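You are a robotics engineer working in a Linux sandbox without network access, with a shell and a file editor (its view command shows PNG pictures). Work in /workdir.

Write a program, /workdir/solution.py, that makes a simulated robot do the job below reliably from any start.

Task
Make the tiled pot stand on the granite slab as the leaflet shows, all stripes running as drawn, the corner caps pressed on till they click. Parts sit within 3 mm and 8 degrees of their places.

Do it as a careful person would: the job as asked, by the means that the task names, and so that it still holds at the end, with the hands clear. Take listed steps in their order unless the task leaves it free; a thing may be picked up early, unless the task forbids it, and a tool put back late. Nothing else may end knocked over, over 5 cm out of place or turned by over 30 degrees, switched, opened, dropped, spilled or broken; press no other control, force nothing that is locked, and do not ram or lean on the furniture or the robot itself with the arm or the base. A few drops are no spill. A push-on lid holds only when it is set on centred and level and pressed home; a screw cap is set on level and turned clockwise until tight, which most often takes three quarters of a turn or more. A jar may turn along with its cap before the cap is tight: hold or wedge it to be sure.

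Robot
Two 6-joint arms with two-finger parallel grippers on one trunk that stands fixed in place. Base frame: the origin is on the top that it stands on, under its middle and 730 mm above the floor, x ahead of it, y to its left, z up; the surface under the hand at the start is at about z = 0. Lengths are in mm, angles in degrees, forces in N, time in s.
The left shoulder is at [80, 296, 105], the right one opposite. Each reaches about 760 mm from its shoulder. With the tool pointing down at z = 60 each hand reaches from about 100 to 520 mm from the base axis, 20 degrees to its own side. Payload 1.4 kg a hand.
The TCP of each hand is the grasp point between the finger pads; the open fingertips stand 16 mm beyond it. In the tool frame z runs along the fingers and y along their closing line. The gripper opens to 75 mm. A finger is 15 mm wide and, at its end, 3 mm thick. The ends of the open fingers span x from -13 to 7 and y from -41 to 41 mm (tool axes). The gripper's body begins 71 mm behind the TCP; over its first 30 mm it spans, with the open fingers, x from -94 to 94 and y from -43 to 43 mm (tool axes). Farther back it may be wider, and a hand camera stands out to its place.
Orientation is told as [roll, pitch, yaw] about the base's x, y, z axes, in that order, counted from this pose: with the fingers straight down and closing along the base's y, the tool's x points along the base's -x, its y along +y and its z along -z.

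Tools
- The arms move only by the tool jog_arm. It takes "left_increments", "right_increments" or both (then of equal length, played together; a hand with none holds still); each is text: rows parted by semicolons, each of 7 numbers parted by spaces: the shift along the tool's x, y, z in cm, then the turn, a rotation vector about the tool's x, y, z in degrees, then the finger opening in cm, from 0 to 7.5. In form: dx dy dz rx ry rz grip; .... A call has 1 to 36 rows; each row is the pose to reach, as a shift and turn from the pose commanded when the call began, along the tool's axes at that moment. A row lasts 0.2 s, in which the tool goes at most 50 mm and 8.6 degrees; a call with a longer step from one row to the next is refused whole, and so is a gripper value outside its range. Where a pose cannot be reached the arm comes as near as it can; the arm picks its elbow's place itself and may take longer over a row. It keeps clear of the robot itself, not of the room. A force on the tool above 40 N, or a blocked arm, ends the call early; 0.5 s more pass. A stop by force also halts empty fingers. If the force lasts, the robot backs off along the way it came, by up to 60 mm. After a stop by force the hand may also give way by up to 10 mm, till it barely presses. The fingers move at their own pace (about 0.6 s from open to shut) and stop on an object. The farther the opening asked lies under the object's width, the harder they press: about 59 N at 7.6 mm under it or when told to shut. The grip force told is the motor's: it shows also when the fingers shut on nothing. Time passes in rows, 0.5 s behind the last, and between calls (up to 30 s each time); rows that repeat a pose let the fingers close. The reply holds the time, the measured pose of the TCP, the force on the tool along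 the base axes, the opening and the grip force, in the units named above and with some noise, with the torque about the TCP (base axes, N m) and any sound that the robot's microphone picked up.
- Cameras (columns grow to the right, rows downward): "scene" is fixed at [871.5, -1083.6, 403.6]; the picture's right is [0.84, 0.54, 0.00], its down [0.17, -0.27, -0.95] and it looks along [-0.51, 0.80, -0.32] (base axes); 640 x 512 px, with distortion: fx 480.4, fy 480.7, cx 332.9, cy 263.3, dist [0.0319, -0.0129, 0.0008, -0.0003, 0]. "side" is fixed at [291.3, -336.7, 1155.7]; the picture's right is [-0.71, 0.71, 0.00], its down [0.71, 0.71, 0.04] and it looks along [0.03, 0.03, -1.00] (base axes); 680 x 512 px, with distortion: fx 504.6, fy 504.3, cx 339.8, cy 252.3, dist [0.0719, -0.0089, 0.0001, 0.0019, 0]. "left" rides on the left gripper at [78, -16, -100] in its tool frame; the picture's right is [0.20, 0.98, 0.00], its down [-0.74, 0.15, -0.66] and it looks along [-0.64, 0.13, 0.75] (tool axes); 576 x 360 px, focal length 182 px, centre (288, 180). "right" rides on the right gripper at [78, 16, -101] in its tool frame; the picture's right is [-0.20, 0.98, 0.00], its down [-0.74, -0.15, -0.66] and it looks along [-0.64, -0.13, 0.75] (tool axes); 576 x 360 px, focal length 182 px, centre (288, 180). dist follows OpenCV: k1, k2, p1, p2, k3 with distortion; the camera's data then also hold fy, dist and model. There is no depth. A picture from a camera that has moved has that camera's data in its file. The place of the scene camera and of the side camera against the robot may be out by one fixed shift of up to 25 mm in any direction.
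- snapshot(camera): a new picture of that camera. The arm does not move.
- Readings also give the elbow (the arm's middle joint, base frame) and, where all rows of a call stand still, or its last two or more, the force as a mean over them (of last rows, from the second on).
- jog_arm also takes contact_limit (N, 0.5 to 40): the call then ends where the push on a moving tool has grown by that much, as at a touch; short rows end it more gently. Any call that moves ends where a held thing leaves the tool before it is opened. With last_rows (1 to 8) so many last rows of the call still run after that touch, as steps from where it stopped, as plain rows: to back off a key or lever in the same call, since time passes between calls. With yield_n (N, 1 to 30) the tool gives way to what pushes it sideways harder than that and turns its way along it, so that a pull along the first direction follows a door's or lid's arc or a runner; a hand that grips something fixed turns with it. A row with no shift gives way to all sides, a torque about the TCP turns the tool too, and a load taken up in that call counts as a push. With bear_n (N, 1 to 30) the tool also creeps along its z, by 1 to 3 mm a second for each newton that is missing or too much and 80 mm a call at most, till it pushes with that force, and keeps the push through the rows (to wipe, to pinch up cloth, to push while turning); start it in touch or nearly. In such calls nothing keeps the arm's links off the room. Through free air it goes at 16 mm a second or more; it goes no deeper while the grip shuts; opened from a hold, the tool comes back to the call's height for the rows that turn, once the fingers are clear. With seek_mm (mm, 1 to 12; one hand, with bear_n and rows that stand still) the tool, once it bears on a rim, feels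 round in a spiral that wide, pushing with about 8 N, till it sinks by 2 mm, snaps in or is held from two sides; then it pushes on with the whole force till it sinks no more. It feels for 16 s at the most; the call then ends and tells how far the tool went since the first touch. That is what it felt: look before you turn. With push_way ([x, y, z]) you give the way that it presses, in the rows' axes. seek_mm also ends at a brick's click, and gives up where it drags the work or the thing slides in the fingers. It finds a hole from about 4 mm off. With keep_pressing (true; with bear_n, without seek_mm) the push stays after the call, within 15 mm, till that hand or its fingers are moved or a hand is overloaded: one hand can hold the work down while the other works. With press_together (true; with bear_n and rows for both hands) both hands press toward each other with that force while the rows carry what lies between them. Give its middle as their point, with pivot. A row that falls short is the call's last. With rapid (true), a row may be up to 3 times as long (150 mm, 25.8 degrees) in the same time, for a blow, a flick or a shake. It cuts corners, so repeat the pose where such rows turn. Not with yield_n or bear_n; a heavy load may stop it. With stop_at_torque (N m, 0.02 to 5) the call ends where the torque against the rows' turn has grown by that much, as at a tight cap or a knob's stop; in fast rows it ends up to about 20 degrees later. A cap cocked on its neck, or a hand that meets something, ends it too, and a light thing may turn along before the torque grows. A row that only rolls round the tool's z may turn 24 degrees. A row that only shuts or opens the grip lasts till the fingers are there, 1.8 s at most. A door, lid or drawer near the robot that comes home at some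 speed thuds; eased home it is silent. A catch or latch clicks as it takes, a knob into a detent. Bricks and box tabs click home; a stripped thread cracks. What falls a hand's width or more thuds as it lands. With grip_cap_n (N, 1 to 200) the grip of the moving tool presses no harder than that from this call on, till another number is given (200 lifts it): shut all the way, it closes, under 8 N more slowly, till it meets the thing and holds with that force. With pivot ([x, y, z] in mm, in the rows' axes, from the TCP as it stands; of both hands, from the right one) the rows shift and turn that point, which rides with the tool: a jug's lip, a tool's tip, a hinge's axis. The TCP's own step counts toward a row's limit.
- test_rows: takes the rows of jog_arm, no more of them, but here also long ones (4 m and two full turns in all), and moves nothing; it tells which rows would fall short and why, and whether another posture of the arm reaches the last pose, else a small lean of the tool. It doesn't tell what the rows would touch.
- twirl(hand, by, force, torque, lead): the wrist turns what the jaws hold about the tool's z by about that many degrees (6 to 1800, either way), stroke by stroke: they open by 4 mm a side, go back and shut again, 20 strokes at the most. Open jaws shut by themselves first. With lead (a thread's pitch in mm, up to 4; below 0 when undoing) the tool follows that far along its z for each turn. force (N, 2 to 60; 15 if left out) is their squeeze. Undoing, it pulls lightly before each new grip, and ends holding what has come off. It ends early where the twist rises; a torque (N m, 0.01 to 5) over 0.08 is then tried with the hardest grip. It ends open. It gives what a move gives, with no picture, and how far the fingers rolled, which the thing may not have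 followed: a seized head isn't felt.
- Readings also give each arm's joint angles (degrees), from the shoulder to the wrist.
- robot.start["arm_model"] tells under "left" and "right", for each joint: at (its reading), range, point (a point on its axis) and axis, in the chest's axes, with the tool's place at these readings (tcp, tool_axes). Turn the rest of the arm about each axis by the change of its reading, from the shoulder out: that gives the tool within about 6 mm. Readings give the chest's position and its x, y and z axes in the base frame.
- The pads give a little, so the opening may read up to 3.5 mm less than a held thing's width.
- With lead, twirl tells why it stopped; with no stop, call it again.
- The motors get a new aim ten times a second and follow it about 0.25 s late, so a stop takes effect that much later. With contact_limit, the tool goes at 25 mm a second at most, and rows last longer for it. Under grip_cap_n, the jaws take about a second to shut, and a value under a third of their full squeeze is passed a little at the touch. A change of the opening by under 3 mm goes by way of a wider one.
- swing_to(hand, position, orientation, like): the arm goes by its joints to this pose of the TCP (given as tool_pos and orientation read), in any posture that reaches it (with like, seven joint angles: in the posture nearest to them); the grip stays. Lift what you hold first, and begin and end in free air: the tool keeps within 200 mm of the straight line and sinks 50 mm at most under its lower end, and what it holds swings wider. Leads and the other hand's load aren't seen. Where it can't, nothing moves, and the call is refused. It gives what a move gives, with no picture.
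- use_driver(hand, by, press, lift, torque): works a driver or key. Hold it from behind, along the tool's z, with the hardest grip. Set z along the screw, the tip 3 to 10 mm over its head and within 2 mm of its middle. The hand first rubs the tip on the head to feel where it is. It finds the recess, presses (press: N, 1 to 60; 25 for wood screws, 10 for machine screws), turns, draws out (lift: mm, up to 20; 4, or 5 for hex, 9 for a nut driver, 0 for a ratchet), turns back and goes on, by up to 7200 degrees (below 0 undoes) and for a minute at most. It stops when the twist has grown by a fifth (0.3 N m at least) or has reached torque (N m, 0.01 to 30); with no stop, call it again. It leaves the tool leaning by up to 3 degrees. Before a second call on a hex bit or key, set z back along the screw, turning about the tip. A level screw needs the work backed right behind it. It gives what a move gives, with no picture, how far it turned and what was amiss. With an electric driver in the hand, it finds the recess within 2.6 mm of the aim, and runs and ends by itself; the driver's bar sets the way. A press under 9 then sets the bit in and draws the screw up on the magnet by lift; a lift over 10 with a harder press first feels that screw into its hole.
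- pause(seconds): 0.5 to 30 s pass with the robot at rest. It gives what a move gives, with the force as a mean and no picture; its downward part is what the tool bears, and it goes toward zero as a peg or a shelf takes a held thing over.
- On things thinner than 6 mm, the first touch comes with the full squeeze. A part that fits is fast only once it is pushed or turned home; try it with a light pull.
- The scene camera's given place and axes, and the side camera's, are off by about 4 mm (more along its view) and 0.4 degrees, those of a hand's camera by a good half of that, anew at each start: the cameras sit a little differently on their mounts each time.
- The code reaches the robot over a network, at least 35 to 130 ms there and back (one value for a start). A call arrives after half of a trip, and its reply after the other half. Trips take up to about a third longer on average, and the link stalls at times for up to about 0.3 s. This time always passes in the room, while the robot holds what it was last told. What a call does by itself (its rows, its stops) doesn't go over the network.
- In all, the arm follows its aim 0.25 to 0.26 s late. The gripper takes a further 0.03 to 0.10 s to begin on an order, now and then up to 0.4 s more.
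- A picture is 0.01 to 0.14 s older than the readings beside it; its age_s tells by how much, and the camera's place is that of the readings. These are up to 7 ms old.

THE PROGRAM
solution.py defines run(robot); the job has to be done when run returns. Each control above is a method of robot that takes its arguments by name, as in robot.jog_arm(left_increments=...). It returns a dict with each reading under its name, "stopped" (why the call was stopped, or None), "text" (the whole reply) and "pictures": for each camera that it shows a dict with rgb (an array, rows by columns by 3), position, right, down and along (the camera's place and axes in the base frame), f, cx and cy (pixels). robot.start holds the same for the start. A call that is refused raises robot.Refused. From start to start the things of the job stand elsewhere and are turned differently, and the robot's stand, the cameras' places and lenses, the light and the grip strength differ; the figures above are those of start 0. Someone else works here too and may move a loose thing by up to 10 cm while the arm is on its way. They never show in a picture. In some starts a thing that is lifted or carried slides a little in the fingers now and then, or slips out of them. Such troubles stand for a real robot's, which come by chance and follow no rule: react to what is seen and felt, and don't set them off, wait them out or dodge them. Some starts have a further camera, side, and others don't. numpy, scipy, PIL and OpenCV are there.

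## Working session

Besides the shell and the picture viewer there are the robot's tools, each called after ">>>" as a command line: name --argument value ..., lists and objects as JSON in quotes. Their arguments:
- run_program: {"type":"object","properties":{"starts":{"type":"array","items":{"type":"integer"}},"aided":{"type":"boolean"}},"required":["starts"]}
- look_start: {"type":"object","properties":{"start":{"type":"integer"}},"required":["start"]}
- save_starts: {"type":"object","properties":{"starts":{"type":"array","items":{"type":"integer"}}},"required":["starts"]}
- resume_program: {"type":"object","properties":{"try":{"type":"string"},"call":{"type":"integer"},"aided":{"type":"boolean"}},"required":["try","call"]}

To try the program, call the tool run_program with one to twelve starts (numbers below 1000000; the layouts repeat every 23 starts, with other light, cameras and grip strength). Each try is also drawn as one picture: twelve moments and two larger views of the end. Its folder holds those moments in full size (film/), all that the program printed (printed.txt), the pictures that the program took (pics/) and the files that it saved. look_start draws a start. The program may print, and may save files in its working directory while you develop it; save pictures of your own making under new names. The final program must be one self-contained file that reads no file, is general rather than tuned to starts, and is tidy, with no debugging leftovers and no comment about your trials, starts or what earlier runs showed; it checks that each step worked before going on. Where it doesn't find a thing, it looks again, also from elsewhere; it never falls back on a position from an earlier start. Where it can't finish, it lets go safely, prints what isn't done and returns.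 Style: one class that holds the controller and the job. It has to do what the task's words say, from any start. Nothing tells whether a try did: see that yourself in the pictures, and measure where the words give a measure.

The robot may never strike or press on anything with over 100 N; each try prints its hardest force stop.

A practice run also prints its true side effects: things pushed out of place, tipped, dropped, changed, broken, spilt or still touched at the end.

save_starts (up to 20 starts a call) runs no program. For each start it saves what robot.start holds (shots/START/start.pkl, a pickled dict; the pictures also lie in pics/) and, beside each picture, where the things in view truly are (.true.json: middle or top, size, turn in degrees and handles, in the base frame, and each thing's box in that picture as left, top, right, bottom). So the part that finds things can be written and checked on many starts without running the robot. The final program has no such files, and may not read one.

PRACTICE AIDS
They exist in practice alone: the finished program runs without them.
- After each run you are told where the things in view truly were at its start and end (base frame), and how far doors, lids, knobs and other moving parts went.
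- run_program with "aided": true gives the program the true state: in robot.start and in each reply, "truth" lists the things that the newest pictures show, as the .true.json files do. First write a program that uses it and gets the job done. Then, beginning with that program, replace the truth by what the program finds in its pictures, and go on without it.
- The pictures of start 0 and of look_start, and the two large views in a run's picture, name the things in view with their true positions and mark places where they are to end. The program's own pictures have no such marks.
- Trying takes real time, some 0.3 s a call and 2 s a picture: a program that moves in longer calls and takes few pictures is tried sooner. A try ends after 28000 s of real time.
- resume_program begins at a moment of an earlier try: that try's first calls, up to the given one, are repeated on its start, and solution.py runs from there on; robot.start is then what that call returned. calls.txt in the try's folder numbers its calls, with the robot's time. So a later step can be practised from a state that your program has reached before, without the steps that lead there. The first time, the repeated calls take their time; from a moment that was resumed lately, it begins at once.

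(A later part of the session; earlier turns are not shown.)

```bash
cd /workdir/dev && cat src/b_vision.py
```

```text
def hand_mask(mount, opening):
    """1 where the camera sees past its own gripper."""
    mask = np.zeros(PICTURE, np.uint8)
    mask[3:-3, 3:-3] = 1
    fingers = project(carry(inverse(mount), finger_corners(opening)))
    for finger in fingers:
        for section in range(len(FINGER) - 1):
            fill_hull(mask, finger[section:section + 2].reshape(-1, 2), 0)
    body = [(x, y, z) for x in (-92, 12) for y in (-45, 45) for z in (-62, -100)]
    fill_hull(mask, project(carry(inverse(mount), np.array(body, float))), 0)
    return cv2.erode(mask, np.ones((5, 5), np.uint8))


def finger_edges(opening):
    """The fingers' outline as their own camera sees it, in the tool frame."""
    edges = []
    for sign, finger in zip((1, -1), finger_corners(opening)):
        for start, end, dark in ((finger[0, 3], finger[1, 3], (0, -sign, 0)),
                                 (finger[1, 3], finger[2, 3], (0, -sign, 0)),
                                 (finger[0, 2], finger[0, 3], (0, 0, -1)),
                                 (finger[0, 2], finger[0, 0], (0, sign, 0)),
                                 (finger[0, 0], finger[1, 0], (0, sign, 0))):
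            trim = 0.2 * (end - start)
            edges.append(straight_edge(start + trim, end - trim, dark, spacing=2))
    return np.vstack(edges)


def quarters(eye):
    """The four quarter turns, each with the eye as it is seen from the turned frame."""
    return [(turn, turn[:3, :3].T @ eye) for turn in spin(2, np.arange(4) * 90.0)]


def slab_edges(eye, shaded=(False, False), ribs=True):
    """The slab's rim and the sides of its ribs as they show to an eye in its frame.

    Of a side that faces the eye it is the foot that shows, but the top if that side is shaded.
    """
    edges = []
    for (turn, (_, ahead, above)), dark in zip(quarters(eye), 2 * shaded):
        y, z = ((SLAB_HALF, SLAB_BOTTOM + BEVEL / 2) if ahead > SLAB_HALF and not dark
                else (SLAB_HALF - BEVEL, SLAB_TOP))
        lines = [straight_edge((-94, y, z), (94, y, z), (0, 1, 0), LIGHT, 5)]
        for rib, cell in itertools.product((-1.5, -0.5, 0.5, 1.5), (-1, 0, 1)) if ribs else ():
            slant = (rib * PITCH - ahead) / (above - SLAB_TOP)
            y, z = np.add((rib * PITCH, SLAB_TOP), max(RIB, key=lambda at: at[0] + slant * at[1]))
            lines.append(straight_edge((cell * PITCH - 18, y, z), (cell * PITCH + 18, y, z),
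                                       (0, -1, 0), LIGHT, 6))
        edges.append(moved_edges(turn, np.vstack(lines)))
    return np.vstack(edges)


def part_edges(kind, eye, foot=False, inlaid=False):
    """A part's outline and stripes as they show to an eye in its frame.

    On the table its foot shows too; inlaid, a tile is brighter than the joints round it.
    """
    if kind == "cap":
        radius, toward = HALF[kind][0], np.arctan2(eye[1], eye[0])
        half = np.linspace(-1.35, 1.35, 14)
        sides = [straight_edge(radius * way + (0, 0, 2), radius * way + (0, 0, THICKNESS - 2),
                               way, BRASS, 2)
                 for way in np.outer((1, -1), (-np.sin(toward), np.cos(toward), 0))]
        return np.vstack([round_edge((0, 0, THICKNESS), radius, toward + np.pi + half, 1, BRASS),
                          round_edge((0, 0, THICKNESS), radius + BEVEL, toward + half, 1, ANY),
                          round_edge((0, 0, 0), radius, toward + half, 1, BRASS), *sides])
    edges, bands, top = [], BANDS.get(kind, ()), THICKNESS - BEVEL / 2
    for index, (turn, (_, ahead, _)) in enumerate(quarters(eye)):
        along, out = HALF[kind][::-1] if index % 2 else HALF[kind]
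        side = (ahead - out) * THICKNESS * FOCUS / length(eye) ** 2       # its breadth in pixels
        lines = [straight_edge((2 - along, out, z), (along - 2, out, z), (0, 1, 0),
                               LIGHT if inlaid and bands else ANY, 1.5 if along < 10 else 4)
                 for z, shows in ((top, not 0 < side < 2.5), (FOOT_AT.get(kind, 0), foot and side > 0))
                 if shows]
        for (limit, inner), (_, outer) in zip(bands, bands[1:]):
            if abs(inner - outer) > 0.25 and (kind == "centre" or index % 2 == 0):
                half = (limit if kind == "centre" else along) - 2
                lines.append(straight_edge((-half, limit, THICKNESS), (half, limit, THICKNESS),
                                           (0, np.sign(inner - outer), 0), LIGHT, 4))
        if kind == "strip" and index % 2 == 0:
            angles = np.arange(18) * np.pi / 9
            lines.append(round_edge((DOWEL, 0, top), HOLE_RADIUS, angles, -1, ANY))
        edges += [moved_edges(turn, line) for line in lines]
    return np.vstack(edges)


def unhidden(eye, edges, parts):
    """Which edge samples none of these parts hides or crowds."""
    seen = np.ones(len(edges), bool)
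    for part in parts:
        seen &= ~hidden(eye, edges[:, :3], part.pose, half_size(part.kind) + 1)
    return seen


def below(view, height):
    """The frame of a level plane, with its origin under the camera."""
    return shift(*view.camera[:2, 3], height)


def top_view(view, plane, scale, span):
    """The picture laid out on a frame's xy plane, span round its origin, and where it is valid."""
    steps = np.arange(-span, span, scale)
    x, y = np.meshgrid(steps, steps)
    pixels = project(carry(inverse(view.camera) @ plane, np.stack([x, y, 0 * x], axis=-1)))
    return sample(view.image, pixels), sample(view.clear, pixels) > 0.99


def best_matches(image, patterns, floor, spacing, most):
    """Peaks of the correlation with any (pattern, mask), as (score, column, row, index).

    A little grain is added, lest blank areas match everything.
    """
    size = len(patterns[0][0])
    image = image + 0.01 * np.random.default_rng(0).standard_normal(image.shape, np.float32)
    scores = np.nan_to_num([cv2.matchTemplate(image, pattern, cv2.TM_CCOEFF_NORMED, mask=mask)
                            for pattern, mask in patterns], posinf=0, neginf=0)
    score = scores.max(axis=0)
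    peaks = (score >= cv2.dilate(score, np.ones((spacing, spacing), np.uint8))) & (score > floor)
    found = [(score[row, column], column + size / 2 - 0.5, row + size / 2 - 0.5,
              scores[:, row, column].argmax()) for row, column in zip(*np.nonzero(peaks))]
    return sorted(found, reverse=True)[:most]


def turned_grid(half, scale, yaw):
    """x and y, in a turned frame, of the pixels of a square pattern."""
    steps = np.arange(-half, half + 0.01, scale, dtype=np.float32)
    x, y = np.meshgrid(steps, steps)
    cosine, sine = np.float32(np.cos(np.radians(yaw))), np.float32(np.sin(np.radians(yaw)))
    return x * cosine + y * sine, y * cosine - x * sine


def fit_slab(view, guess, placed, spread, reaches, shaded=(False, False)):
    """Refines the slab's pose by its own edges and those of the parts placed on it.

    The fit is sound if the edges meet the picture's in both directions, at the rim and inside.
    """
    eye = (inverse(guess) @ view.camera)[:3, 3]
    groups, blockers = [(None, slab_edges(eye, shaded))], list(placed)
    for part in placed:
        if part.kind != "cap":
            own = part_edges(part.kind, carry(inverse(part.pose), eye[None])[0], inlaid=True)
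            groups.append((part, moved_edges(part.pose, own)))
    if view.held is not None:
        blockers.append(Record(kind=view.held.kind,
                               pose=inverse(guess) @ view.tool @ view.held.pose))
    edges = np.vstack([own[unhidden(eye, own, [part for part in blockers if part is not owner])]
                       for owner, own in groups])
    fit = fit_pose(view, inverse(view.camera) @ guess, edges, spread, reaches)
    fit.sound = fit.count > 50
    if fit.sound:
        group = 2 * (np.abs(fit.edges[:, :2]).max(axis=1) > SLAB_HALF - 1) + (
            np.abs(fit.edges[:, 3]) > 0.7)
        fit.groups = [(int(np.sum(group == k)), round(float(fit.met[group == k].mean()), 2)) for k in range(4) if np.any(group == k)]  #dbg
        fit.sound = all(fit.met[group == k].mean() > 0.5
                        for k in range(4) if np.sum(group == k) > 9)
    return fit


def refit_slab(view, guess, placed, slack):
    """The slab's best fit within slack of a guess, whichever of its sides may be shaded."""
    spread, reaches = (slack, slack, 1 + slack / 3, 0.4, 0.4, slack / 3), (slack + 1, 3, 2, 1.5)
    fit = fit_slab(view, guess, placed, spread, reaches)
    for shaded in ((True, True), (True, False), (False, True)):
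        if fit.share < 0.94 or not fit.sound:
            other = fit_slab(view, guess, placed, spread, reaches, shaded)
            fit = other if other.count > 1.04 * fit.count else fit
    return fit


def slab_guesses(view, placed, yaws):
    """Yields rough poses of the slab: where a picture shows its dark grid, or a bright square."""
    scale, span = 5.0, 620
    top, valid = top_view(view, below(view, SLAB_TOP), scale, span)
    grey = top.mean(axis=2)
    grey[~valid] = np.median(grey[valid])
    closed = cv2.morphologyEx(grey, cv2.MORPH_CLOSE, np.ones((5, 5), np.uint8))
    lines = cv2.GaussianBlur(np.minimum(1 - grey / (closed + 1), 0.3) * valid, (0, 0), 0.8)
    grids, squares = [], []
    for yaw in yaws:
        x, y = np.abs(turned_grid(100, scale, yaw))
        beside = np.minimum(*np.abs(np.abs(np.array([x, y]) - PITCH) - PITCH / 2))
        beside = np.maximum(beside, np.maximum(x, y) - 1.5 * PITCH)
        grids.append((np.float32(np.exp(-(beside / 8) ** 2)), None))
        x, y = turned_grid(150, scale, yaw)
        points = np.stack([x, y, 0 * x + SLAB_TOP + 1], axis=-1)
        bright = np.maximum(np.abs(x), np.abs(y)) < SLAB_HALF
        for part in placed:
            if part.kind == "strip":
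                bright &= box_distance(points, part.pose, half_size("strip")) > 0
        squares.append((np.float32(bright), None))
    matches = best_matches(lines, grids, 0.3, 9, 3) + best_matches(grey / 50, squares, 0.4, 15, 3)
    for _, column, row, index in matches:
        yield below(view, 0) @ flat(scale * column - span, scale * row - span, yaws[index])


def find_slab(view, placed=(), yaws=np.arange(0, 90, 7.5), least=120):
    """Finds the slab anywhere in a picture, from a rough place of the camera."""
    fits, spread = [], (30, 30, 25, 4, 4, 10)
    for guess in slab_guesses(view, placed, yaws):
        pose = inverse(view.camera) @ guess
        rim = fit_pose(view, pose, slab_edges(inverse(pose)[:3, 3], ribs=False), spread,
                       (14, 10, 6, 4))
        fits += [fit_slab(view, start, placed, spread, (8, 6, 4, 3, 2, 1.5))
                 for start in (guess, view.camera @ rim.pose)]
    fits = [fit for fit in fits if fit.count > least and fit.share > (0.65 if placed else 0.8)
            and lean(view.camera @ fit.pose) < 10]
    return max(fits, key=lambda fit: fit.count, default=None)


def find_leaflet(views, slab, least):
    """The leaflet's frame, from its bright foot of known width on the dark table."""
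    scale, yaws = 5.0, np.arange(-70, 70.1, 2.0)
    x, y = np.meshgrid(np.arange(0, 1100, scale), np.arange(-850, 850, scale))
    ground = np.stack([x, y, 0 * x], axis=-1)
    weight = np.full(x.shape, 1e-3)
    total = 0.5 * weight
    for view in views:
        seen = carry(inverse(view.camera), ground)
        pixels = project(seen)
        near = (sample(view.clear, pixels) > 0.99) * (300 / length(seen)) ** 4
        shade = sample(view.image, pixels).mean(axis=2) / view.table
        total += near * np.clip(2 * (shade - 1.25), 0, 1)
        weight += near
    bright = np.float32(total / weight)
    bright[box_distance(ground, slab, np.full(3, SLAB_HALF + 10)) <= 0] = 0
    scores = []
    for yaw in yaws:
        depth, side = turned_grid(340, scale, yaw)
        side = np.abs(side) - LEAFLET_HALF
        areas = ((1, (side < 0) & (depth > 0) & (depth < 35)),
                 (-1, (side < 60) & (depth < 0) & (depth > -35)),
                 (-0.4, (side > 0) & (side < 40) & (depth > 0) & (depth < 25)),
                 (-0.6, (side > 20) & (side < 100) & (depth > 0) & (depth < 120)))
        kernel = sum(sign * area / area.sum() for sign, area in areas)
        scores.append(cv2.filter2D(bright, -1, np.float32(kernel)))
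    far = np.maximum(length(ground - slab[:3, 3]) - 350, 0)
    scores = (np.array(scores) - far / 1500) * (x > 250)
    index, row, column = np.unravel_index(scores.argmax(), scores.shape)
    debug("leaflet", x[row, column], y[row, column], yaws[index], float(scores.max()), float((scores * (np.hypot(x - x[row, column], y - y[row, column]) > 150)).max()))  #dbg
    return flat(x[row, column], y[row, column], yaws[index]) if scores.max() > least else None


@lru_cache(None)
def appearance(kind, yaw, scale, blur):
    """A part on the table as seen from above, with each pixel's distance outside it."""
    half = np.ceil((1.2 * max(HALF[kind]) + 7) / scale) * scale
    x, y = np.abs(turned_grid(half, scale / 2, yaw))
    out = (np.hypot(x, y) - HALF[kind][0] if kind == "cap"
           else np.maximum(x - HALF[kind][0], y - HALF[kind][1]))
    image = np.float32(out < 0)
    if kind in BANDS:
        limits, shades = np.transpose(BANDS[kind] + ((np.inf, TABLE_SHADE),))
        across = np.where((out > 0) | (kind == "centre"), np.maximum(x, y), y)
        image = np.float32(shades[np.searchsorted(limits, across)])
    return cv2.GaussianBlur(image, (0, 0), 2 * blur / scale)[::2, ::2].copy(), out[::2, ::2]


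def stand_out(view, kind, colours):
    """The colour feature in which a kind of part differs most from the table."""
    red, green, blue = np.moveaxis(colours / view.tint / view.table, -1, 0)
    if kind == "cap":
        return np.float32(np.clip((red + green) / 2 - 1.4 * blue, 0, 0.6))
    if kind in ("strip", "upright"):
        return np.float32(np.clip((red - green) / (red + green + 0.3) - 0.01, 0, 0.11))
    return np.float32(np.minimum((red + green + blue) / 3, 5))


def resemblance(view, kind, pose, strict=False):
    """How well the picture shows a part of this kind at a pose in the camera's frame, 0 to 1.

    A strict judgement wants nearly all of the part in view, and in its usual colour.
    """
    whole = 0.85 if strict else 0.2
    blur = round(max(1, 1.1 * length(pose[:3, 3]) / FOCUS))
    pattern, out = appearance(kind, 0, 1.5, blur)
    steps = 1.5 * (np.arange(len(out)) - len(out) // 2)
    x, y = np.meshgrid(steps, steps)
    upper, lower = (project(carry(pose, np.stack([x, y, 0 * x + z], axis=-1)))
                    for z in (THICKNESS, FOOT_AT.get(kind, 0)))
    colours, clear = sample(view.image, upper), sample(view.clear, upper) > 0.99
    inside, ring = clear & (out < -2), clear & (out > 3) & (out < 9)
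    if inside.sum() < whole * np.sum(out < -2) or not ring.any():
        return 0.0
    value = stand_out(view, kind, colours)
    red, green, blue = colours[inside].mean(axis=0) / view.tint / view.table
    view.colour = (float((red - blue) / (red + blue)), float(green))  #dbg
    low, high, dark, bright = COLOURS.get(kind, COLOURS["strip"])
    if strict and not (low < (red - blue) / (red + blue + 1e-6) < high and dark < green < bright):
        return 0.0
    if kind in BANDS:
        shading = np.linalg.qr(np.c_[x[inside], y[inside], np.ones(inside.sum())])[0]
        seen, drawn = (one[inside] - shading @ (one[inside] @ shading) for one in (value, pattern))
        return seen @ drawn / (length(seen) * length(drawn) + 1e-9)
    limit = max(np.median(value[inside]) / 2, 0.2 if kind == "cap" else 0.015)
    beside = np.minimum(value, stand_out(view, kind, sample(view.image, lower))) < limit
    ends = [beside[ring & (sign * x > HALF[kind][0])] for sign in (1, -1)]
    unseen = 0.6 if strict else 0.8
    free = min(np.mean(zone) if len(zone) else unseen for zone in [beside[ring]] + ends)
    return np.mean(value[inside] > limit) * min(1, 0.3 + free)


def match_holes(view, pose, slack):
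    """A strip's pose in the camera's frame, moved so that its holes meet the picture's; or None."""
    along = np.arange(-86.0, 87)
    lines = np.stack(np.broadcast_arrays(along[:, None], (0, 6, -6), THICKNESS), axis=-1)
    pixels = project(carry(pose, lines))
    middle, *sides = np.moveaxis(sample(view.image, pixels), 1, 0)
    contrast = np.min([length(middle - side) / (length(side) + 5) for side in sides], axis=0)
    contrast *= (sample(view.clear, pixels) > 0.99).all(axis=1)
    contrast = np.minimum(contrast, 0.4)
    plain, holes = np.convolve(contrast, np.ones(7) / 7, "same"), {}
    for place in (DOWEL, -DOWEL):
        stretch = plain * (np.abs(along - place) < slack)
        if stretch.max() > 0.14:
            near = np.abs(along - along[stretch.argmax()]) < 7
            holes[place] = np.average(along, weights=contrast ** 2 * near)
    if not holes:
        return None
    top = pose @ shift(x=np.mean([seen - place for place, seen in holes.items()]), z=THICKNESS)
    if len(holes) == 2:
        top[:3, 3] *= 2 * DOWEL / (holes[DOWEL] - holes[-DOWEL])
    return top @ shift(z=-THICKNESS)


def fit_part(view, kind, guess, spread, reaches=(5, 3, 2, 1.5), others=(), strict=False,
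             pivot=np.eye(4)):
    """Refines a part's world pose; the result tells how well the picture bears it out.

    spread counts along and about the axes of the pivot, a pose in the part's frame.
    """
    edges = part_edges(kind, (inverse(guess) @ view.camera)[:3, 3], guess[2, 3] < 8, bool(others))
    edges = edges[unhidden(view.camera[:3, 3], moved_edges(guess, edges), others)]
    edges, prior = moved_edges(inverse(pivot), edges), inverse(view.camera) @ guess @ pivot
    start, holed = prior, True
    if kind == "strip":
        start = fit_pose(view, prior, edges, np.multiply(spread, (0.01, 1, 0.01, 0.01, 0.01, 1)),
                         reaches).pose
        matched = match_holes(view, start @ inverse(pivot), 5 * spread[0])
        holed = matched is not None
        start, reaches = matched @ pivot if holed else start, (4, 3, 2, 1.5)
    fit = fit_pose(view, prior, edges, spread, reaches, start)
    pose = fit.pose @ inverse(pivot)
    part = loose_part(kind, view.camera @ pose, FOCUS / length(pose[:3, 3]))
    part.share, part.likeness = fit.share, holed * resemblance(view, kind, pose, strict)
    tumbled = kind == "cap" and part.sharpness > 0.8 and part.likeness > 0.87     # any side up
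    part.outlined = fit.share > (0.3 if tumbled else 0.45)
    return part


def or_upright(view, part, guess):
    """A part as it has been fitted, or a strip on its narrow side if the view rather shows that."""
    if part.kind != "strip" or part.share > 0.8 and part.likeness > 0.72:
        return part
    fits = [fit_part(view, "upright", levelled(guess, -FOOT_AT["upright"]) @ shift(x, y),
                     (8, 6, 1.5, 0.3, 0.3, 6), (8, 4, 2.5, 1.5))
            for x, y in itertools.product((-14, 0, 14), (-5, 5))]
    best = max(fits, key=lambda fit: fit.share + fit.likeness)
    best.kind, best.pose, best.upright = "strip", levelled(best.pose, 0), True
    debug("upright?", part.pose[:2, 3], float(part.share), float(part.likeness), best.pose[:2, 3], float(best.share), float(best.likeness))  #dbg
    better = best.share + best.likeness > part.share + part.likeness + 0.2
    return best if better and best.share > 0.7 else part


def find_parts(view, plane, span, only=None, slant=False):
    """The parts that lie on a frame's xy plane, or at some slant to it, within span of its origin.

    A kind that is sought alone may be partly hidden.
    """
    found = []
    spread = (6, 6, 8, 6, 6, 6) if slant else (6, 6, 1.5, 0.3, 0.3, 6)
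    for kinds, scale, step in ((TILES, 2.5, 10), (("cap",), 2.5, 180), (("strip",), 3.5, 4)):
        if only and only not in kinds:
            continue
        top, valid = top_view(view, plane @ shift(z=THICKNESS), scale, span)
        image = stand_out(view, kinds[0], top)
        if only == "strip":                        # its flanks would make it look broader
            foot, shown = top_view(view, plane, scale, span)
            image[shown] = np.minimum(image, stand_out(view, only, foot))[shown]
        image[~valid] = kinds is TILES
        choices = [(kind, yaw) for kind in ([only] if only else kinds)
                   for yaw in range(0, 90 if kind == "centre" else 180, step)]
        border = 12 if "strip" in kinds else 0 if only in TILES else None
        patterns = [(pattern, None if border is None else np.float32(out < border))
                    for kind, yaw in choices for pattern, out in [appearance(kind, yaw, scale, 2)]]
        matches = best_matches(image, patterns, 0.5, int(25 / scale), span // 12)
        for _, column, row, index in matches:
            kind, yaw = choices[index]
            guess = plane @ flat(scale * column - span, scale * row - span, yaw)
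            if kind in ("grey", "cream") and not slant:
                trials = [(kind, guess @ spin(2, turn)) for kind in TILES[1:] for turn in (0, 90)]
                kind, guess = max(trials, key=lambda trial: resemblance(
                    view, trial[0], inverse(view.camera) @ trial[1], strict=not only))
            part = fit_part(view, kind, guess, spread, (6, 4, 2.5, 1.5)[not only:], strict=not only)
            part = or_upright(view, part, guess) if only and not slant else part
            part.colour = getattr(view, "colour", None)  #dbg
            if part.likeness > 0.72 and part.outlined and only in (None, kind):
                found.append(part)
    return found


def find_strays(view, slab, kind):
    """The caps or tiles of a kind that lie on the slab or lean on its rim, the clearest last."""
    half, ridge = HALF[kind][0], slab @ shift(z=SLAB_TOP + RIDGE)
    found = find_parts(view, ridge, 150 + int(1.2 * half), kind, slant=True)
    tilts = (10, 23, 36, 48, 60) if kind in TILES else ()
    for side, along, turn, tilt in itertools.product(range(0, 360, 90), (-75, 0, 75),
                                                     (-25, 0, 25), tilts):
        plane = ridge @ spin(2, side) @ flat(SLAB_HALF, along, turn) @ spin(1, tilt)
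        eye = (inverse(plane) @ view.camera)[:3, 3]
        if eye[2] > 0.45 * length(eye) and length(eye) < 330:
            found += find_parts(view, plane @ shift(x=10), 45 + int(1.6 * half), kind, slant=True)
    return sorted(found, key=lambda part: part.share + part.likeness)


def spare_brown(view, known):
    """A picture's evidence for a further strip: 1 on brown that no known part explains, 0 where
    one may or where the hand hides it, else -1."""
    brown = ((stand_out(view, "strip", view.image) > 0.03)
             & (stand_out(view, "cap", view.image) < 0.25)
             & (stand_out(view, "grey", view.image) < 1.7))
    explained = np.zeros(PICTURE, np.uint8)
    for part in known:
        corners = np.vstack([outline(part.kind) + (0, 0, z) for z in (0, THICKNESS)])
        seen = carry(inverse(view.camera) @ view.slab @ part.pose, corners)
        if seen[:, 2].min() > 5:
            fill_hull(explained, project(seen), 1)
    explained = cv2.dilate(explained, np.ones((3, 3), np.uint8))
    return cv2.GaussianBlur(np.float32(view.clear * (brown * (2.0 - explained) - 1)), (0, 0), 1)


def find_rod(views, known):
    """The rough pose of a further strip that lies anyhow on the slab, in the slab's frame; or None.

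    It is the rod (x, y, z, yaw, pitch, roll) that best fits the spare brown of all views.
    """
    maps = [(inverse(view.camera) @ view.slab, spare_brown(view, known)) for view in views]
    body = np.array(list(itertools.product(np.linspace(-75, 75, 9), (-7, 7), (-3.5, 3.5))))
    random = np.random.default_rng(0)
    rods = random.uniform((-180, -180, 10, 0, -15, 0), (180, 180, 45, 180, 15, 180), (30000, 6))
    for stride in np.geomspace(10, 0.5, 14):
        poses = spin(2, rods[:, 3]) @ spin(1, rods[:, 4])
        poses[:, :3, 3] = rods[:, :3]
        points = carry(poses @ spin(0, rods[:, 5]), body)
        scores = np.mean([sample(evidence, project(carry(slab, points))).mean(axis=1)
                          for slab, evidence in maps], axis=0)
        scores += np.minimum(points[..., 2].min(axis=1), 0) / 20         # the table bears it
        best = np.argsort(-scores)[:40]
        debug("rod", rods[best[0]], float(scores[best[0]])) if stride < 0.51 else 0  #dbg
        steps = stride * random.normal(size=(60, 40, 6)) * (1, 1, 0.5, 0.7, 0.5, 6)
        rods = (rods[best] + steps).reshape(-1, 6)
        rods[:, 4] = np.clip(rods[:, 4], -20, 20)
    return poses[best[0]] @ shift(z=-THICKNESS / 2) if scores[best[0]] > 0.15 else None


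def cap_from_above(view, place):
    """The place, moved to the cap that lies near it, and whether that needs turning over.

    Seen from above, a cap on its rim is narrow, and one that is upside down shows its socket.
    """
    scale, span = 0.5, 24
    top = top_view(view, shift(*place[:2, 3], THICKNESS - 1), scale, span)[0]
    brass = cv2.morphologyEx(np.uint8(stand_out(view, "cap", top) > 0.2), cv2.MORPH_OPEN,
                             np.ones((5, 5), np.uint8))
    if brass.sum() * scale ** 2 < 80:
        return place, False
    middle, sides, _ = cv2.minAreaRect(cv2.findNonZero(brass))
    radius = scale * length(np.dstack(np.indices(brass.shape)[::-1]) - middle)
    rim, socket = (np.median(top[np.abs(radius - ring) < 1, :2]) for ring in (6.5, 3.2))
    debug("from above", np.multiply(middle, scale) - span, np.multiply(sides, scale), float(socket / rim))  #dbg
    return (shift(*np.multiply(middle, scale) - span) @ place,
            scale * min(sides) < 15.5 or socket < 0.78 * rim)


def hole_offset(view, top):
    """How far from a frame's origin, on its xy plane, a view shows a strip's hole; or None."""
    scale, span, middle = 0.5, 20, slice(28, 52)
    colours, clear = top_view(view, top, scale, span)
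    if clear[middle, middle].mean() < 0.6:
        return None
    wood = np.median(colours[middle][clear[middle]], axis=0)
    view.wood = float(stand_out(view, "strip", wood)), float(stand_out(view, "grey", wood))  #dbg
    if stand_out(view, "strip", wood) < 0.012 or stand_out(view, "grey", wood) > 1.9:
        return None
    contrast = np.float32(clear * np.minimum(length(colours - wood) / (length(wood) + 5), 0.4))
    radius = np.hypot(*turned_grid(7, scale, 0))
    hole = np.clip(HOLE_RADIUS + 1 - radius, 0, 2), np.float32(radius < 7)
    for _, column, row, _ in best_matches(contrast, [hole], 0.65, 9, 1):
        return np.array([scale * column - span, scale * row - span, 0])
    return None


def check_holes(view, goal):
    """How many holes of the strip at a goal a view shows on their pins, and its pose if perched.

    A hole that rests on top of its pin shows well beside its place; both show far aside
    if the strip has tipped off the pins and leans on them.
    """
    pinned, misses = 0, np.zeros((2, 3))
    for miss, pin in zip(misses, (DOWEL, -DOWEL)):
        top = goal @ shift(pin, 0, THICKNESS)
        offset, eye = hole_offset(view, top), (inverse(top) @ view.camera)[:3, 3]
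        debug("hole", pin, offset, eye[:2] / eye[2], getattr(view, "wood", None))  #dbg
        if offset is not None and length(offset) < 2:
            pinned += 1
        elif offset is not None:
            miss[:] = offset + (PIN_TOP - SLAB_TOP) * eye / eye[2]
    if misses[:, 1].prod() > 45 and abs(eye[1]) < eye[2] / 2:
        return pinned, goal @ shift(0, 6 * np.sign(misses[0, 1]), 1.5)
    if not misses.any() or length(misses[:, :2]).max() > 7:
        return pinned, None
    yaw = np.degrees((misses[0, 1] - misses[1, 1]) / (2 * DOWEL))
    return pinned, goal @ flat(*misses[:, :2].mean(axis=0), yaw, (PIN_TOP - SLAB_TOP) / 2)


def lines_up(view, part, others):
    """Whether most of what a view shows of a part lies on the same rays as these others."""
    eye, half = view.camera[:3, 3], HALF[part.kind][0]
    points = carry(part.pose, np.array([(x, 0, THICKNESS) for x in np.linspace(-half, half, 25)]))
    points = points[sample(view.clear, project(carry(inverse(view.camera), points))) > 0.99]
    covered = np.zeros(len(points), bool)
    for other in others:
        size = half_size(other.kind) + (4, 4, 0)
        covered |= hidden(eye, eye + 3 * (points - eye), other.pose, size)
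    return 2 * covered.sum() > len(points)


def along_ray(view, pose, height):
    """The pose, moved to this height along the ray on which the view shows it."""
    ray = (pose @ shift(z=THICKNESS / 2) - view.camera)[:3, 3]
    return shift(*ray * (height - pose[2, 3]) / ray[2]) @ pose


def sharpness(arm, postures, points):
    """Pixels to the mm with which each posture's camera would show each point."""
    mask, sharp = hand_mask(arm.mount, arm.opening), []
    for first in range(0, len(postures), 200):
        cameras = tool_pose(arm, postures[first:first + 200]) @ arm.mount
        seen = carry(inverse(cameras), points)
        distance = length(seen)
        rise = np.maximum(cameras[:, 2, 3:] - points[:, 2], 0) / distance
        clear = sample(mask, project(seen)) > 0.99
        sharp.append(np.float32(clear * FOCUS * np.sqrt(rise) / distance))
    return np.vstack(sharp)
```

```bash
cd /workdir/dev && sed -n 1,330p src/g_work.py
```

```text
    # ------------------------------------------------------------------------ measuring
    def sight_part(self, view, part, slack):
        """Measures a known part anew in a close view; tells whether it still lies about there."""
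        if part.rough:
            return self.sight_inlaid(view, part, slack)
        kind, raised = part.kind, self.is_raised(part)
        rocking = (3, 3, 3) if raised else (2, 0.4, 0.4)
        spread = (slack, slack, *rocking, 0.01 if kind == "cap" else slack)
        guess = part.pose if raised else levelled(part.pose, 0)
        found = fit_part(view, kind, guess, spread, (slack + 2, 4, 2.5, 1.5))
        found = found if raised else or_upright(view, found, guess)
        debug("part", part.kind, to_vector(inverse(part.pose) @ found.pose), "z", float(found.pose[2, 3]), float(found.share), float(found.likeness))  #dbg
        if raised and kind == "cap" and found.pose[2, 3] < SLAB_TOP:     # too small to tell by size
            found.pose = levelled(along_ray(view, found.pose, SLAB_TOP))
        double = raised and self.is_placed(view, found)
        glazed = kind in TILES and slack < 4           # glare may wash its stripes out
        least = 0.7 if found.share < 0.8 else 0.15 if glazed else 0.5
        if not found.outlined or found.likeness < least or double:
            found = None if raised else self.find_near(view, part)
        if found is None:
            self.drop(part)
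            self.doubt(part.pose)
            self.note_parts(view, 300, kind if raised else None)
            return False
        moved = length((found.pose - part.pose)[:2, 3])
        found.pose = max(found.pose @ symmetries(kind), key=lambda pose: pose[:3, 0] @ guess[:3, 0])
        part.pose, part.sharpness, part.upright = found.pose, found.sharpness, found.upright
        return moved < 25

    def find_near(self, view, part):
        """The part as a view shows it on the table some way from its known place, or None."""
        span = 100 + int(1.2 * HALF[part.kind][0])
        found = self.glimpses(view, part.kind, levelled(part.pose, 0), span,
                              [known for known in self.parts if known is not part])
        debug("near", [(one.pose[:2, 3], one.upright, float(one.share)) for one in found])  #dbg
        return min(found, key=lambda one: length((one.pose - part.pose)[:2, 3]), default=None)

    def sight_held(self, view):
        """How the part lies in the tool's frame; it may have slid or swung between the pads."""
        held = view.arm.held
        if held.rough:
            return held.pose
        tight = (2.5, 0.5, 0.7, 0.3, 0.4, 0.5) if held.kind == "strip" else (2.5, 1, 1, 0.4, 1, 0.8)
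        firm, free = (fit_part(view, held.kind, view.tool @ held.pose, spread, reaches,
                               pivot=inverse(held.pose) @ shift(z=TIP - 3))
                      for spread, reaches in ((tight, (5, 3, 2, 1.5)),
                                              ((6, 1, 3, 0.6, 7, 0.8), (10, 7, 4, 2.5, 1.5))))
        debug("held", to_vector(inverse(view.tool) @ firm.pose @ inverse(held.pose)), float(firm.share), to_vector(inverse(view.tool) @ free.pose @ inverse(held.pose)), float(free.share), float(firm.likeness))  #dbg
        poor, gain = {"cap": (0.45, 0.35), "strip": (0.6, 0.25)}.get(held.kind, (1, 0.12))
        if firm.share < poor and free.share > firm.share + gain:
            held.pose = inverse(view.tool) @ free.pose
            return held.pose
        return inverse(view.tool) @ firm.pose

    def sight_slab(self, view, guess, slack):
        """Gives a view the slab's pose as it has it, wherever it may have been moved, if it can."""
        fit = refit_slab(view, guess, self.placed, slack)
        debug("slab", to_vector(inverse(guess) @ view.camera @ fit.pose), fit.count, float(fit.share), getattr(fit, "groups", 0))  #dbg
        if not fit.sound:
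            other = find_slab(view, self.placed, heading(guess) + np.arange(-36, 37, 6), 60)
            debug("slab sought", other and (to_vector(inverse(guess) @ view.camera @ other.pose), other.count, other.share, other.groups))  #dbg
            if other is not None and other.count >= fit.count and (
                    other.sound or length((view.camera @ other.pose - guess)[:2, 3]) < 25):
                fit = other
            elif fit.share < 0.7 or fit.count < 50:
                return False
        view.slab = view.camera @ fit.pose
        self.slab = levelled(view.slab, 0)
        return True

    def sight_inlaid(self, view, part, slack):
        """Measures a part on the slab anew by the slab itself; tells whether that is in view."""
        place = inverse(self.slab) @ part.pose
        if not self.sight_slab(view, self.slab, slack):
            return False
        part.pose = view.slab @ place
        return True

    def overlook_slab(self, arm, tries=5, part=None):
        """Yields views that show the slab from above, and this part on it, each from elsewhere."""
        points = carry(self.slab, np.array([(x, y, SLAB_TOP) for x in (-100, 0, 100)
                                            for y in (-100, 0, 100)]))
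        sharp = sharpness(arm, self.lookouts, points)
        worth = (sharp > 0).mean(axis=1) ** 2 * np.minimum(sharp, 0.8).mean(axis=1)
        if part is not None:
            points = carry(part.pose, outline(part.kind) + (0, 0, THICKNESS))
            worth *= 0.1 + (sharpness(arm, self.lookouts, points).min(axis=1) > 0.4)
        for _ in range(tries):
            view = self.visit(arm, worth)
            if view is None:
                return
            worth *= np.minimum(length((self.lookouts - view.q) / UNLIKE) / 1.5, 1)
            if self.sight_slab(view, self.slab, 6):
                yield view

    def overlook_rims(self):
        """Yields views that face what may lean on each of the slab's rims."""
        for side in range(0, 360, 90):
            slope = self.slab @ spin(2, side) @ shift(SLAB_HALF, z=SLAB_TOP) @ spin(1, 50)
            points, worths = carry(slope, np.outer((-100, 0, 100), (0, 1, 0))), []
            for arm in self.arms:
                eyes = (inverse(slope) @ tool_pose(arm, self.lookouts) @ arm.mount)[:, :3, 3]
                sharp = np.minimum(sharpness(arm, self.lookouts, points).min(axis=1), 0.7)
                worths.append(sharp * (eyes[:, 2] / length(eyes) - 0.4))
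            index = int(np.argmax(np.max(worths, axis=1)))
            view = self.visit(self.take_over(self.arms[index]), worths[index])
            if view is not None and self.sight_slab(view, self.slab, 6):
                yield view

    # ------------------------------------------------------------------------ fetching
    def approach(self, arm, part, hold, sight):
        """Brings the tool above its hold on a part and looks; tells whether the part is there."""
        there = self.travel(arm, hovering(arm, part.pose @ hold)) and sight(self.look(arm), part, 6)
        if not there:
            self.failed_picks.append((arm, part.pose @ hold))
        return there

    def pick(self, arm, part, grasp):
        """Takes a loose part up, once the fingers are seen to stand right beside it."""
        self.take_over(arm)
        size, q = width(part.kind), joints_for(arm, part.pose @ grasp)
        self.rise(arm, CARRY_HEIGHT - 6, 8)
        arm.grip = next((size + extra for extra in (20, 13)
                         if self.elbow_room(arm, q, size + extra, part) > 5), size + 7)
        if not self.approach(arm, part, grasp, self.sight_part):
            return
        if self.elbow_room(arm, joints_for(arm, part.pose @ grasp), size + 7, part) < -1.5:
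            debug("no room")  #dbg
            return
        trim = np.zeros(3)
        for leeway in (1, 1.2, 1.5, 2):
            if not self.descend(arm, shift(*trim) @ part.pose @ grasp, 16):
                break
            view = self.look(arm)
            if not self.sight_part(view, part, 3):
                break
            miss = ((view.tool - part.pose @ grasp) @ (0, 0, TIP, 1))[:3]
            debug("pick miss", miss, arm.force)  #dbg
            stopped = self.is_raised(part) and arm.force[2] > 3.5 and 0 < miss[2] < 3.5
            if length(miss[:2]) < 3 * leeway and (abs(miss[2] + 0.5) < 1.3 * leeway or stopped):
                return self.take(arm, part, grasp)
            trim = np.clip(trim - 0.4 * (miss + (0, 0, 0.5)), -3, 3)
        self.failed_picks.append((arm, part.pose @ grasp))

    def take(self, arm, part, grasp):
        """Shuts the fingers and lifts the part, if the opening shows that they have it."""
        size, rough = width(part.kind), part.rough or part.upright
        self.set_grip(arm, size - 8)
        if part.kind == "strip" and (rough or arm.opening < size - 3.5):
            rough = True
            self.set_grip(arm, THICKNESS - 8)
        least, most = (THICKNESS, size + 2) if rough else (size, size)
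        debug("closed", arm.opening)  #dbg
        if not least - 3.5 < arm.opening < most + 1.5:
            self.failed_picks.append((arm, part.pose @ grasp))
            self.set_grip(arm, max(size, arm.opening) + 10)
            if part.rough:
                self.lose(part)
            return
        self.drop(part)
        self.footing.append(part.pose[:2, 3])
        self.fetches = 0
        off = to_vector(inverse(tool_pose(arm, arm.q)) @ part.pose @ grasp)
        off[1::2] = 0                                  # the pads centre and square the part
        tries = int(part.kind in TILES) if rough or self.is_raised(part) else 2
        arm.held = Record(kind=part.kind, pose=from_vector(off) @ inverse(grasp), tries=tries,
                          grasp=grasp, width=least, rough=rough)
        self.rise(arm)

    def press(self, arm, part, poke, push, move, sight, force=0):
        """Sets the shut fingertips on a part, then bears down with a force or slides by move."""
        self.take_over(arm)
        self.rise(arm, CARRY_HEIGHT - 6, 8)
        arm.grip = 0.0
        before = part.pose
        if (not self.approach(arm, part, inverse(before) @ levelled(before) @ poke, sight)
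                or length((part.pose - before)[:2, 3]) > 15):
            return False
        tool = levelled(part.pose) @ poke
        landed = self.descend(arm, tool, 14, push)
        if landed and force:
            self.bear_down(arm, force)
            self.failed_picks.append((arm, tool))      # a further press is to come another way
        elif landed:
            self.play(arm, self.line(arm, shift(z=-push) @ tool, move, 3 + length(move) / 25))
        debug("pressed", arm.force, (inverse(tool) @ tool_pose(arm, arm.q))[:3, 3], (tool_pose(arm, arm.q) - tool)[:3, 3], move)  #dbg
        self.rise(arm)
        return True

    def shove(self, arm, part, poke, move):
        """Moves a part over the table with the shut fingertips and looks where it has gone."""
        debug("shove", part.kind, arm.name, part.pose[:2, 3], move, float(180 - lean(poke)), (poke @ shift(z=TIP))[:3, 3])  #dbg
        tool = levelled(part.pose) @ poke
        if self.press(arm, part, poke, 3, move, self.sight_part):
            self.failed_picks.append((arm, tool))
            if self.is_raised(part):
                return self.lose(part)
            part.pose = shift(*move * (1 - RUN_UP / length(move))) @ levelled(part.pose, 0)
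            self.rise(arm, 80)
            self.sight_part(self.look(arm), part, 6)

    def prod(self, part, push, move=(0, 0, 0), force=0):
        """Presses a part on the slab with whichever arm is best placed."""
        costs = [self.poke_costs(arm, part, move=move) + 3 * (arm is not self.active)
                 for arm in self.arms]
        which, index = np.unravel_index(np.argmin(costs), np.shape(costs))
        if np.isfinite(np.min(costs)):
            poke = pokes()[0][index]
            self.press(self.arms[which], part, poke, push, move, self.sight_inlaid, force)

    def fetch(self, kind):
        """One step toward holding a part of this kind; one that defies the fingers is moved."""
        pick, shove = self.choose_pick(kind), None
        self.fetches += 1
        if pick is None or self.fetches % 4 == 0:
            shove = self.choose_shove(self.loose(kind) if pick is None else [pick[1]])
        if shove is not None:
            self.fetches = 0
            self.shove(*shove)
        elif pick is not None:
            self.pick(*pick)
        else:
            self.fetches = 0
            self.search(kind)

    # ------------------------------------------------------------------------ placing
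    def release(self, arm, pose):
        """Lets go of a part that is to stand at this pose."""
        kind, arm.held = arm.held.kind, None
        tool = tool_pose(arm, arm.q)  #dbg
        self.set_grip(arm, width(kind) + 8, ease=True)
        debug("opened", arm.opening, (tool_pose(arm, arm.q) - tool)[:3, 3])  #dbg
        self.rise(arm)
        self.parts.append(loose_part(kind, pose))

    def sightings(self, arm, place):
        """Brings the held part over a place; yields (view, its pose, its goal) at each look."""
        slab = self.slab
        hover = shift(z=CARRY_HEIGHT - SLAB_TOP) @ slab @ place @ inverse(arm.held.pose)
        if not self.travel(arm, joints_for(arm, hover)):
            return
        for slack in (6,) + (2,) * 9:
            if arm.held is None:
                return
            view = self.look(arm)
            seen = view.tool @ self.sight_held(view)
            if not self.sight_slab(view, slab, slack):
                next(self.overlook_slab(arm), None)
                return
            slab = view.slab
            debug("MISS", arm.held.kind, slack, to_vector(inverse(slab @ place) @ seen), arm.force)  #dbg
            if length((seen - slab @ place)[:2, 3]) > 20:
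                return
            yield view, seen, slab @ place

    def is_hemmed_in(self, held, place):
        """Whether fingers that opened with the part at this place would meet its neighbours."""
        fingers = carry(place @ inverse(held.pose), finger_skin(width(held.kind) + 8))
        return any(box_distance(fingers, part.pose, half_size(part.kind)).min() < 1
                   for part in self.placed)

    def let_in(self, arm, place):
        """Lets a tile slip into its field from just above it, with the fingertips over the joints.

        Fingers that opened inside a joint would lever a strip off its pins.
        """
        half = HALF[arm.held.kind][0]
        tips = np.array([(x, y, TIP) for x in (TIP_BACK, TIP_FRONT) for y in (-half, half)])
        for count, (view, seen, goal) in enumerate(self.sightings(arm, place)):
            off = to_vector(inverse(goal) @ seen)
            skew = np.abs(off[:2]).max() + half * abs(np.radians(off[5]))
            gap = carry(inverse(goal) @ view.tool, tips)[:, 2].min() - THICKNESS
            debug("let in", float(skew), float(gap))  #dbg
            if skew < 0.85 + 0.15 * count and 0.6 < gap < 4:
                return self.release(arm, self.slab @ place)
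            grasp = inverse(seen) @ view.tool
            lift = THICKNESS + 2 - carry(grasp, tips)[:, 2].min()
            self.descend(arm, goal @ shift(z=lift) @ grasp, 9)

    def has_entered(self, view, kind, seen, goal, misses):
        """Whether the held part, seen at this pose, is down over its pins or between its ribs."""
        off = to_vector(inverse(goal) @ seen)
        aside, height = length(off[:2]), off[2]
        if kind == "cap":                 # too small for its distance to be told by its size
            aside = min(aside, length((along_ray(view, seen, goal[2, 3] + 1) - goal)[:2, 3]))
            return self.clicks > self.count("cap") or height < 4.6 and aside < 2.8
        if kind == "strip":               # a fingertip may meet the rib before the strip is down
            perched = height + DOWEL * abs(np.radians(off[4])) < 6.3 and aside < 2.3
        else:
            perched = misses > 0 and height < 7 and aside < 1.5
        return perched or height < 4.6 and aside < 2.8

    def insert(self, arm, place):
        """Lines the held part up over its place, lowers it and lets go only once it has gone in."""
        kind = arm.held.kind
        barrier = RIDGE if kind in TILES else PIN_TOP - SLAB_TOP
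        stage, bias, misses, blocked = "carried", np.eye(4), 0, 0
        for view, seen, goal in self.sightings(arm, place):
            seen = view.tool @ bias @ inverse(view.tool) @ seen
            *aside, height = (inverse(goal) @ seen)[:3, 3]
            if stage == "pressed":
                if self.has_entered(view, kind, seen, goal, misses):
                    return self.release(arm, self.slab @ place)
                misses, blocked = misses + 1, blocked + (height > barrier + 5.5)
                if kind == "cap" and 4.6 <= height < 11:
                    true = along_ray(view, seen, goal[2, 3] + barrier)     # it rests on the stud
                    if length((true - seen)[:3, 3]) < 4:
                        bias = inverse(view.tool) @ true @ inverse(seen) @ view.tool @ bias
                        seen = true
            if blocked > 1:                            # a stray part may lie there
                self.lost = goal
            if blocked > 1 or misses > 3:
                return
            tool = goal @ inverse(seen) @ view.tool
            if stage == "pressed" and kind == "cap" and misses == 2 and 4.6 <= height < 11:
                down = -inverse(tool)[:3, 2]
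                self.play(arm, np.array([arm.q] * 3), bear_n=6, seek_mm=3, push_way=down.tolist())
            elif stage == "lined up" and length(aside) < 4:
                self.descend(arm, tool, barrier + 10, push=4)
                stage = "pressed"
            else:
                self.descend(arm, shift(z=barrier + 4) @ tool, 9)
                stage = "lined up"

    def touch_down(self, arm, spot):
        """Lowers the held part on a spot of the table that proves free; tells whether it has."""
        debug("spot", spot[:2, 3])  #dbg
        tool = spot @ arm.held.grasp
        if not self.travel(arm, joints_for(arm, shift(z=34) @ tool)) or arm.held is None:
```

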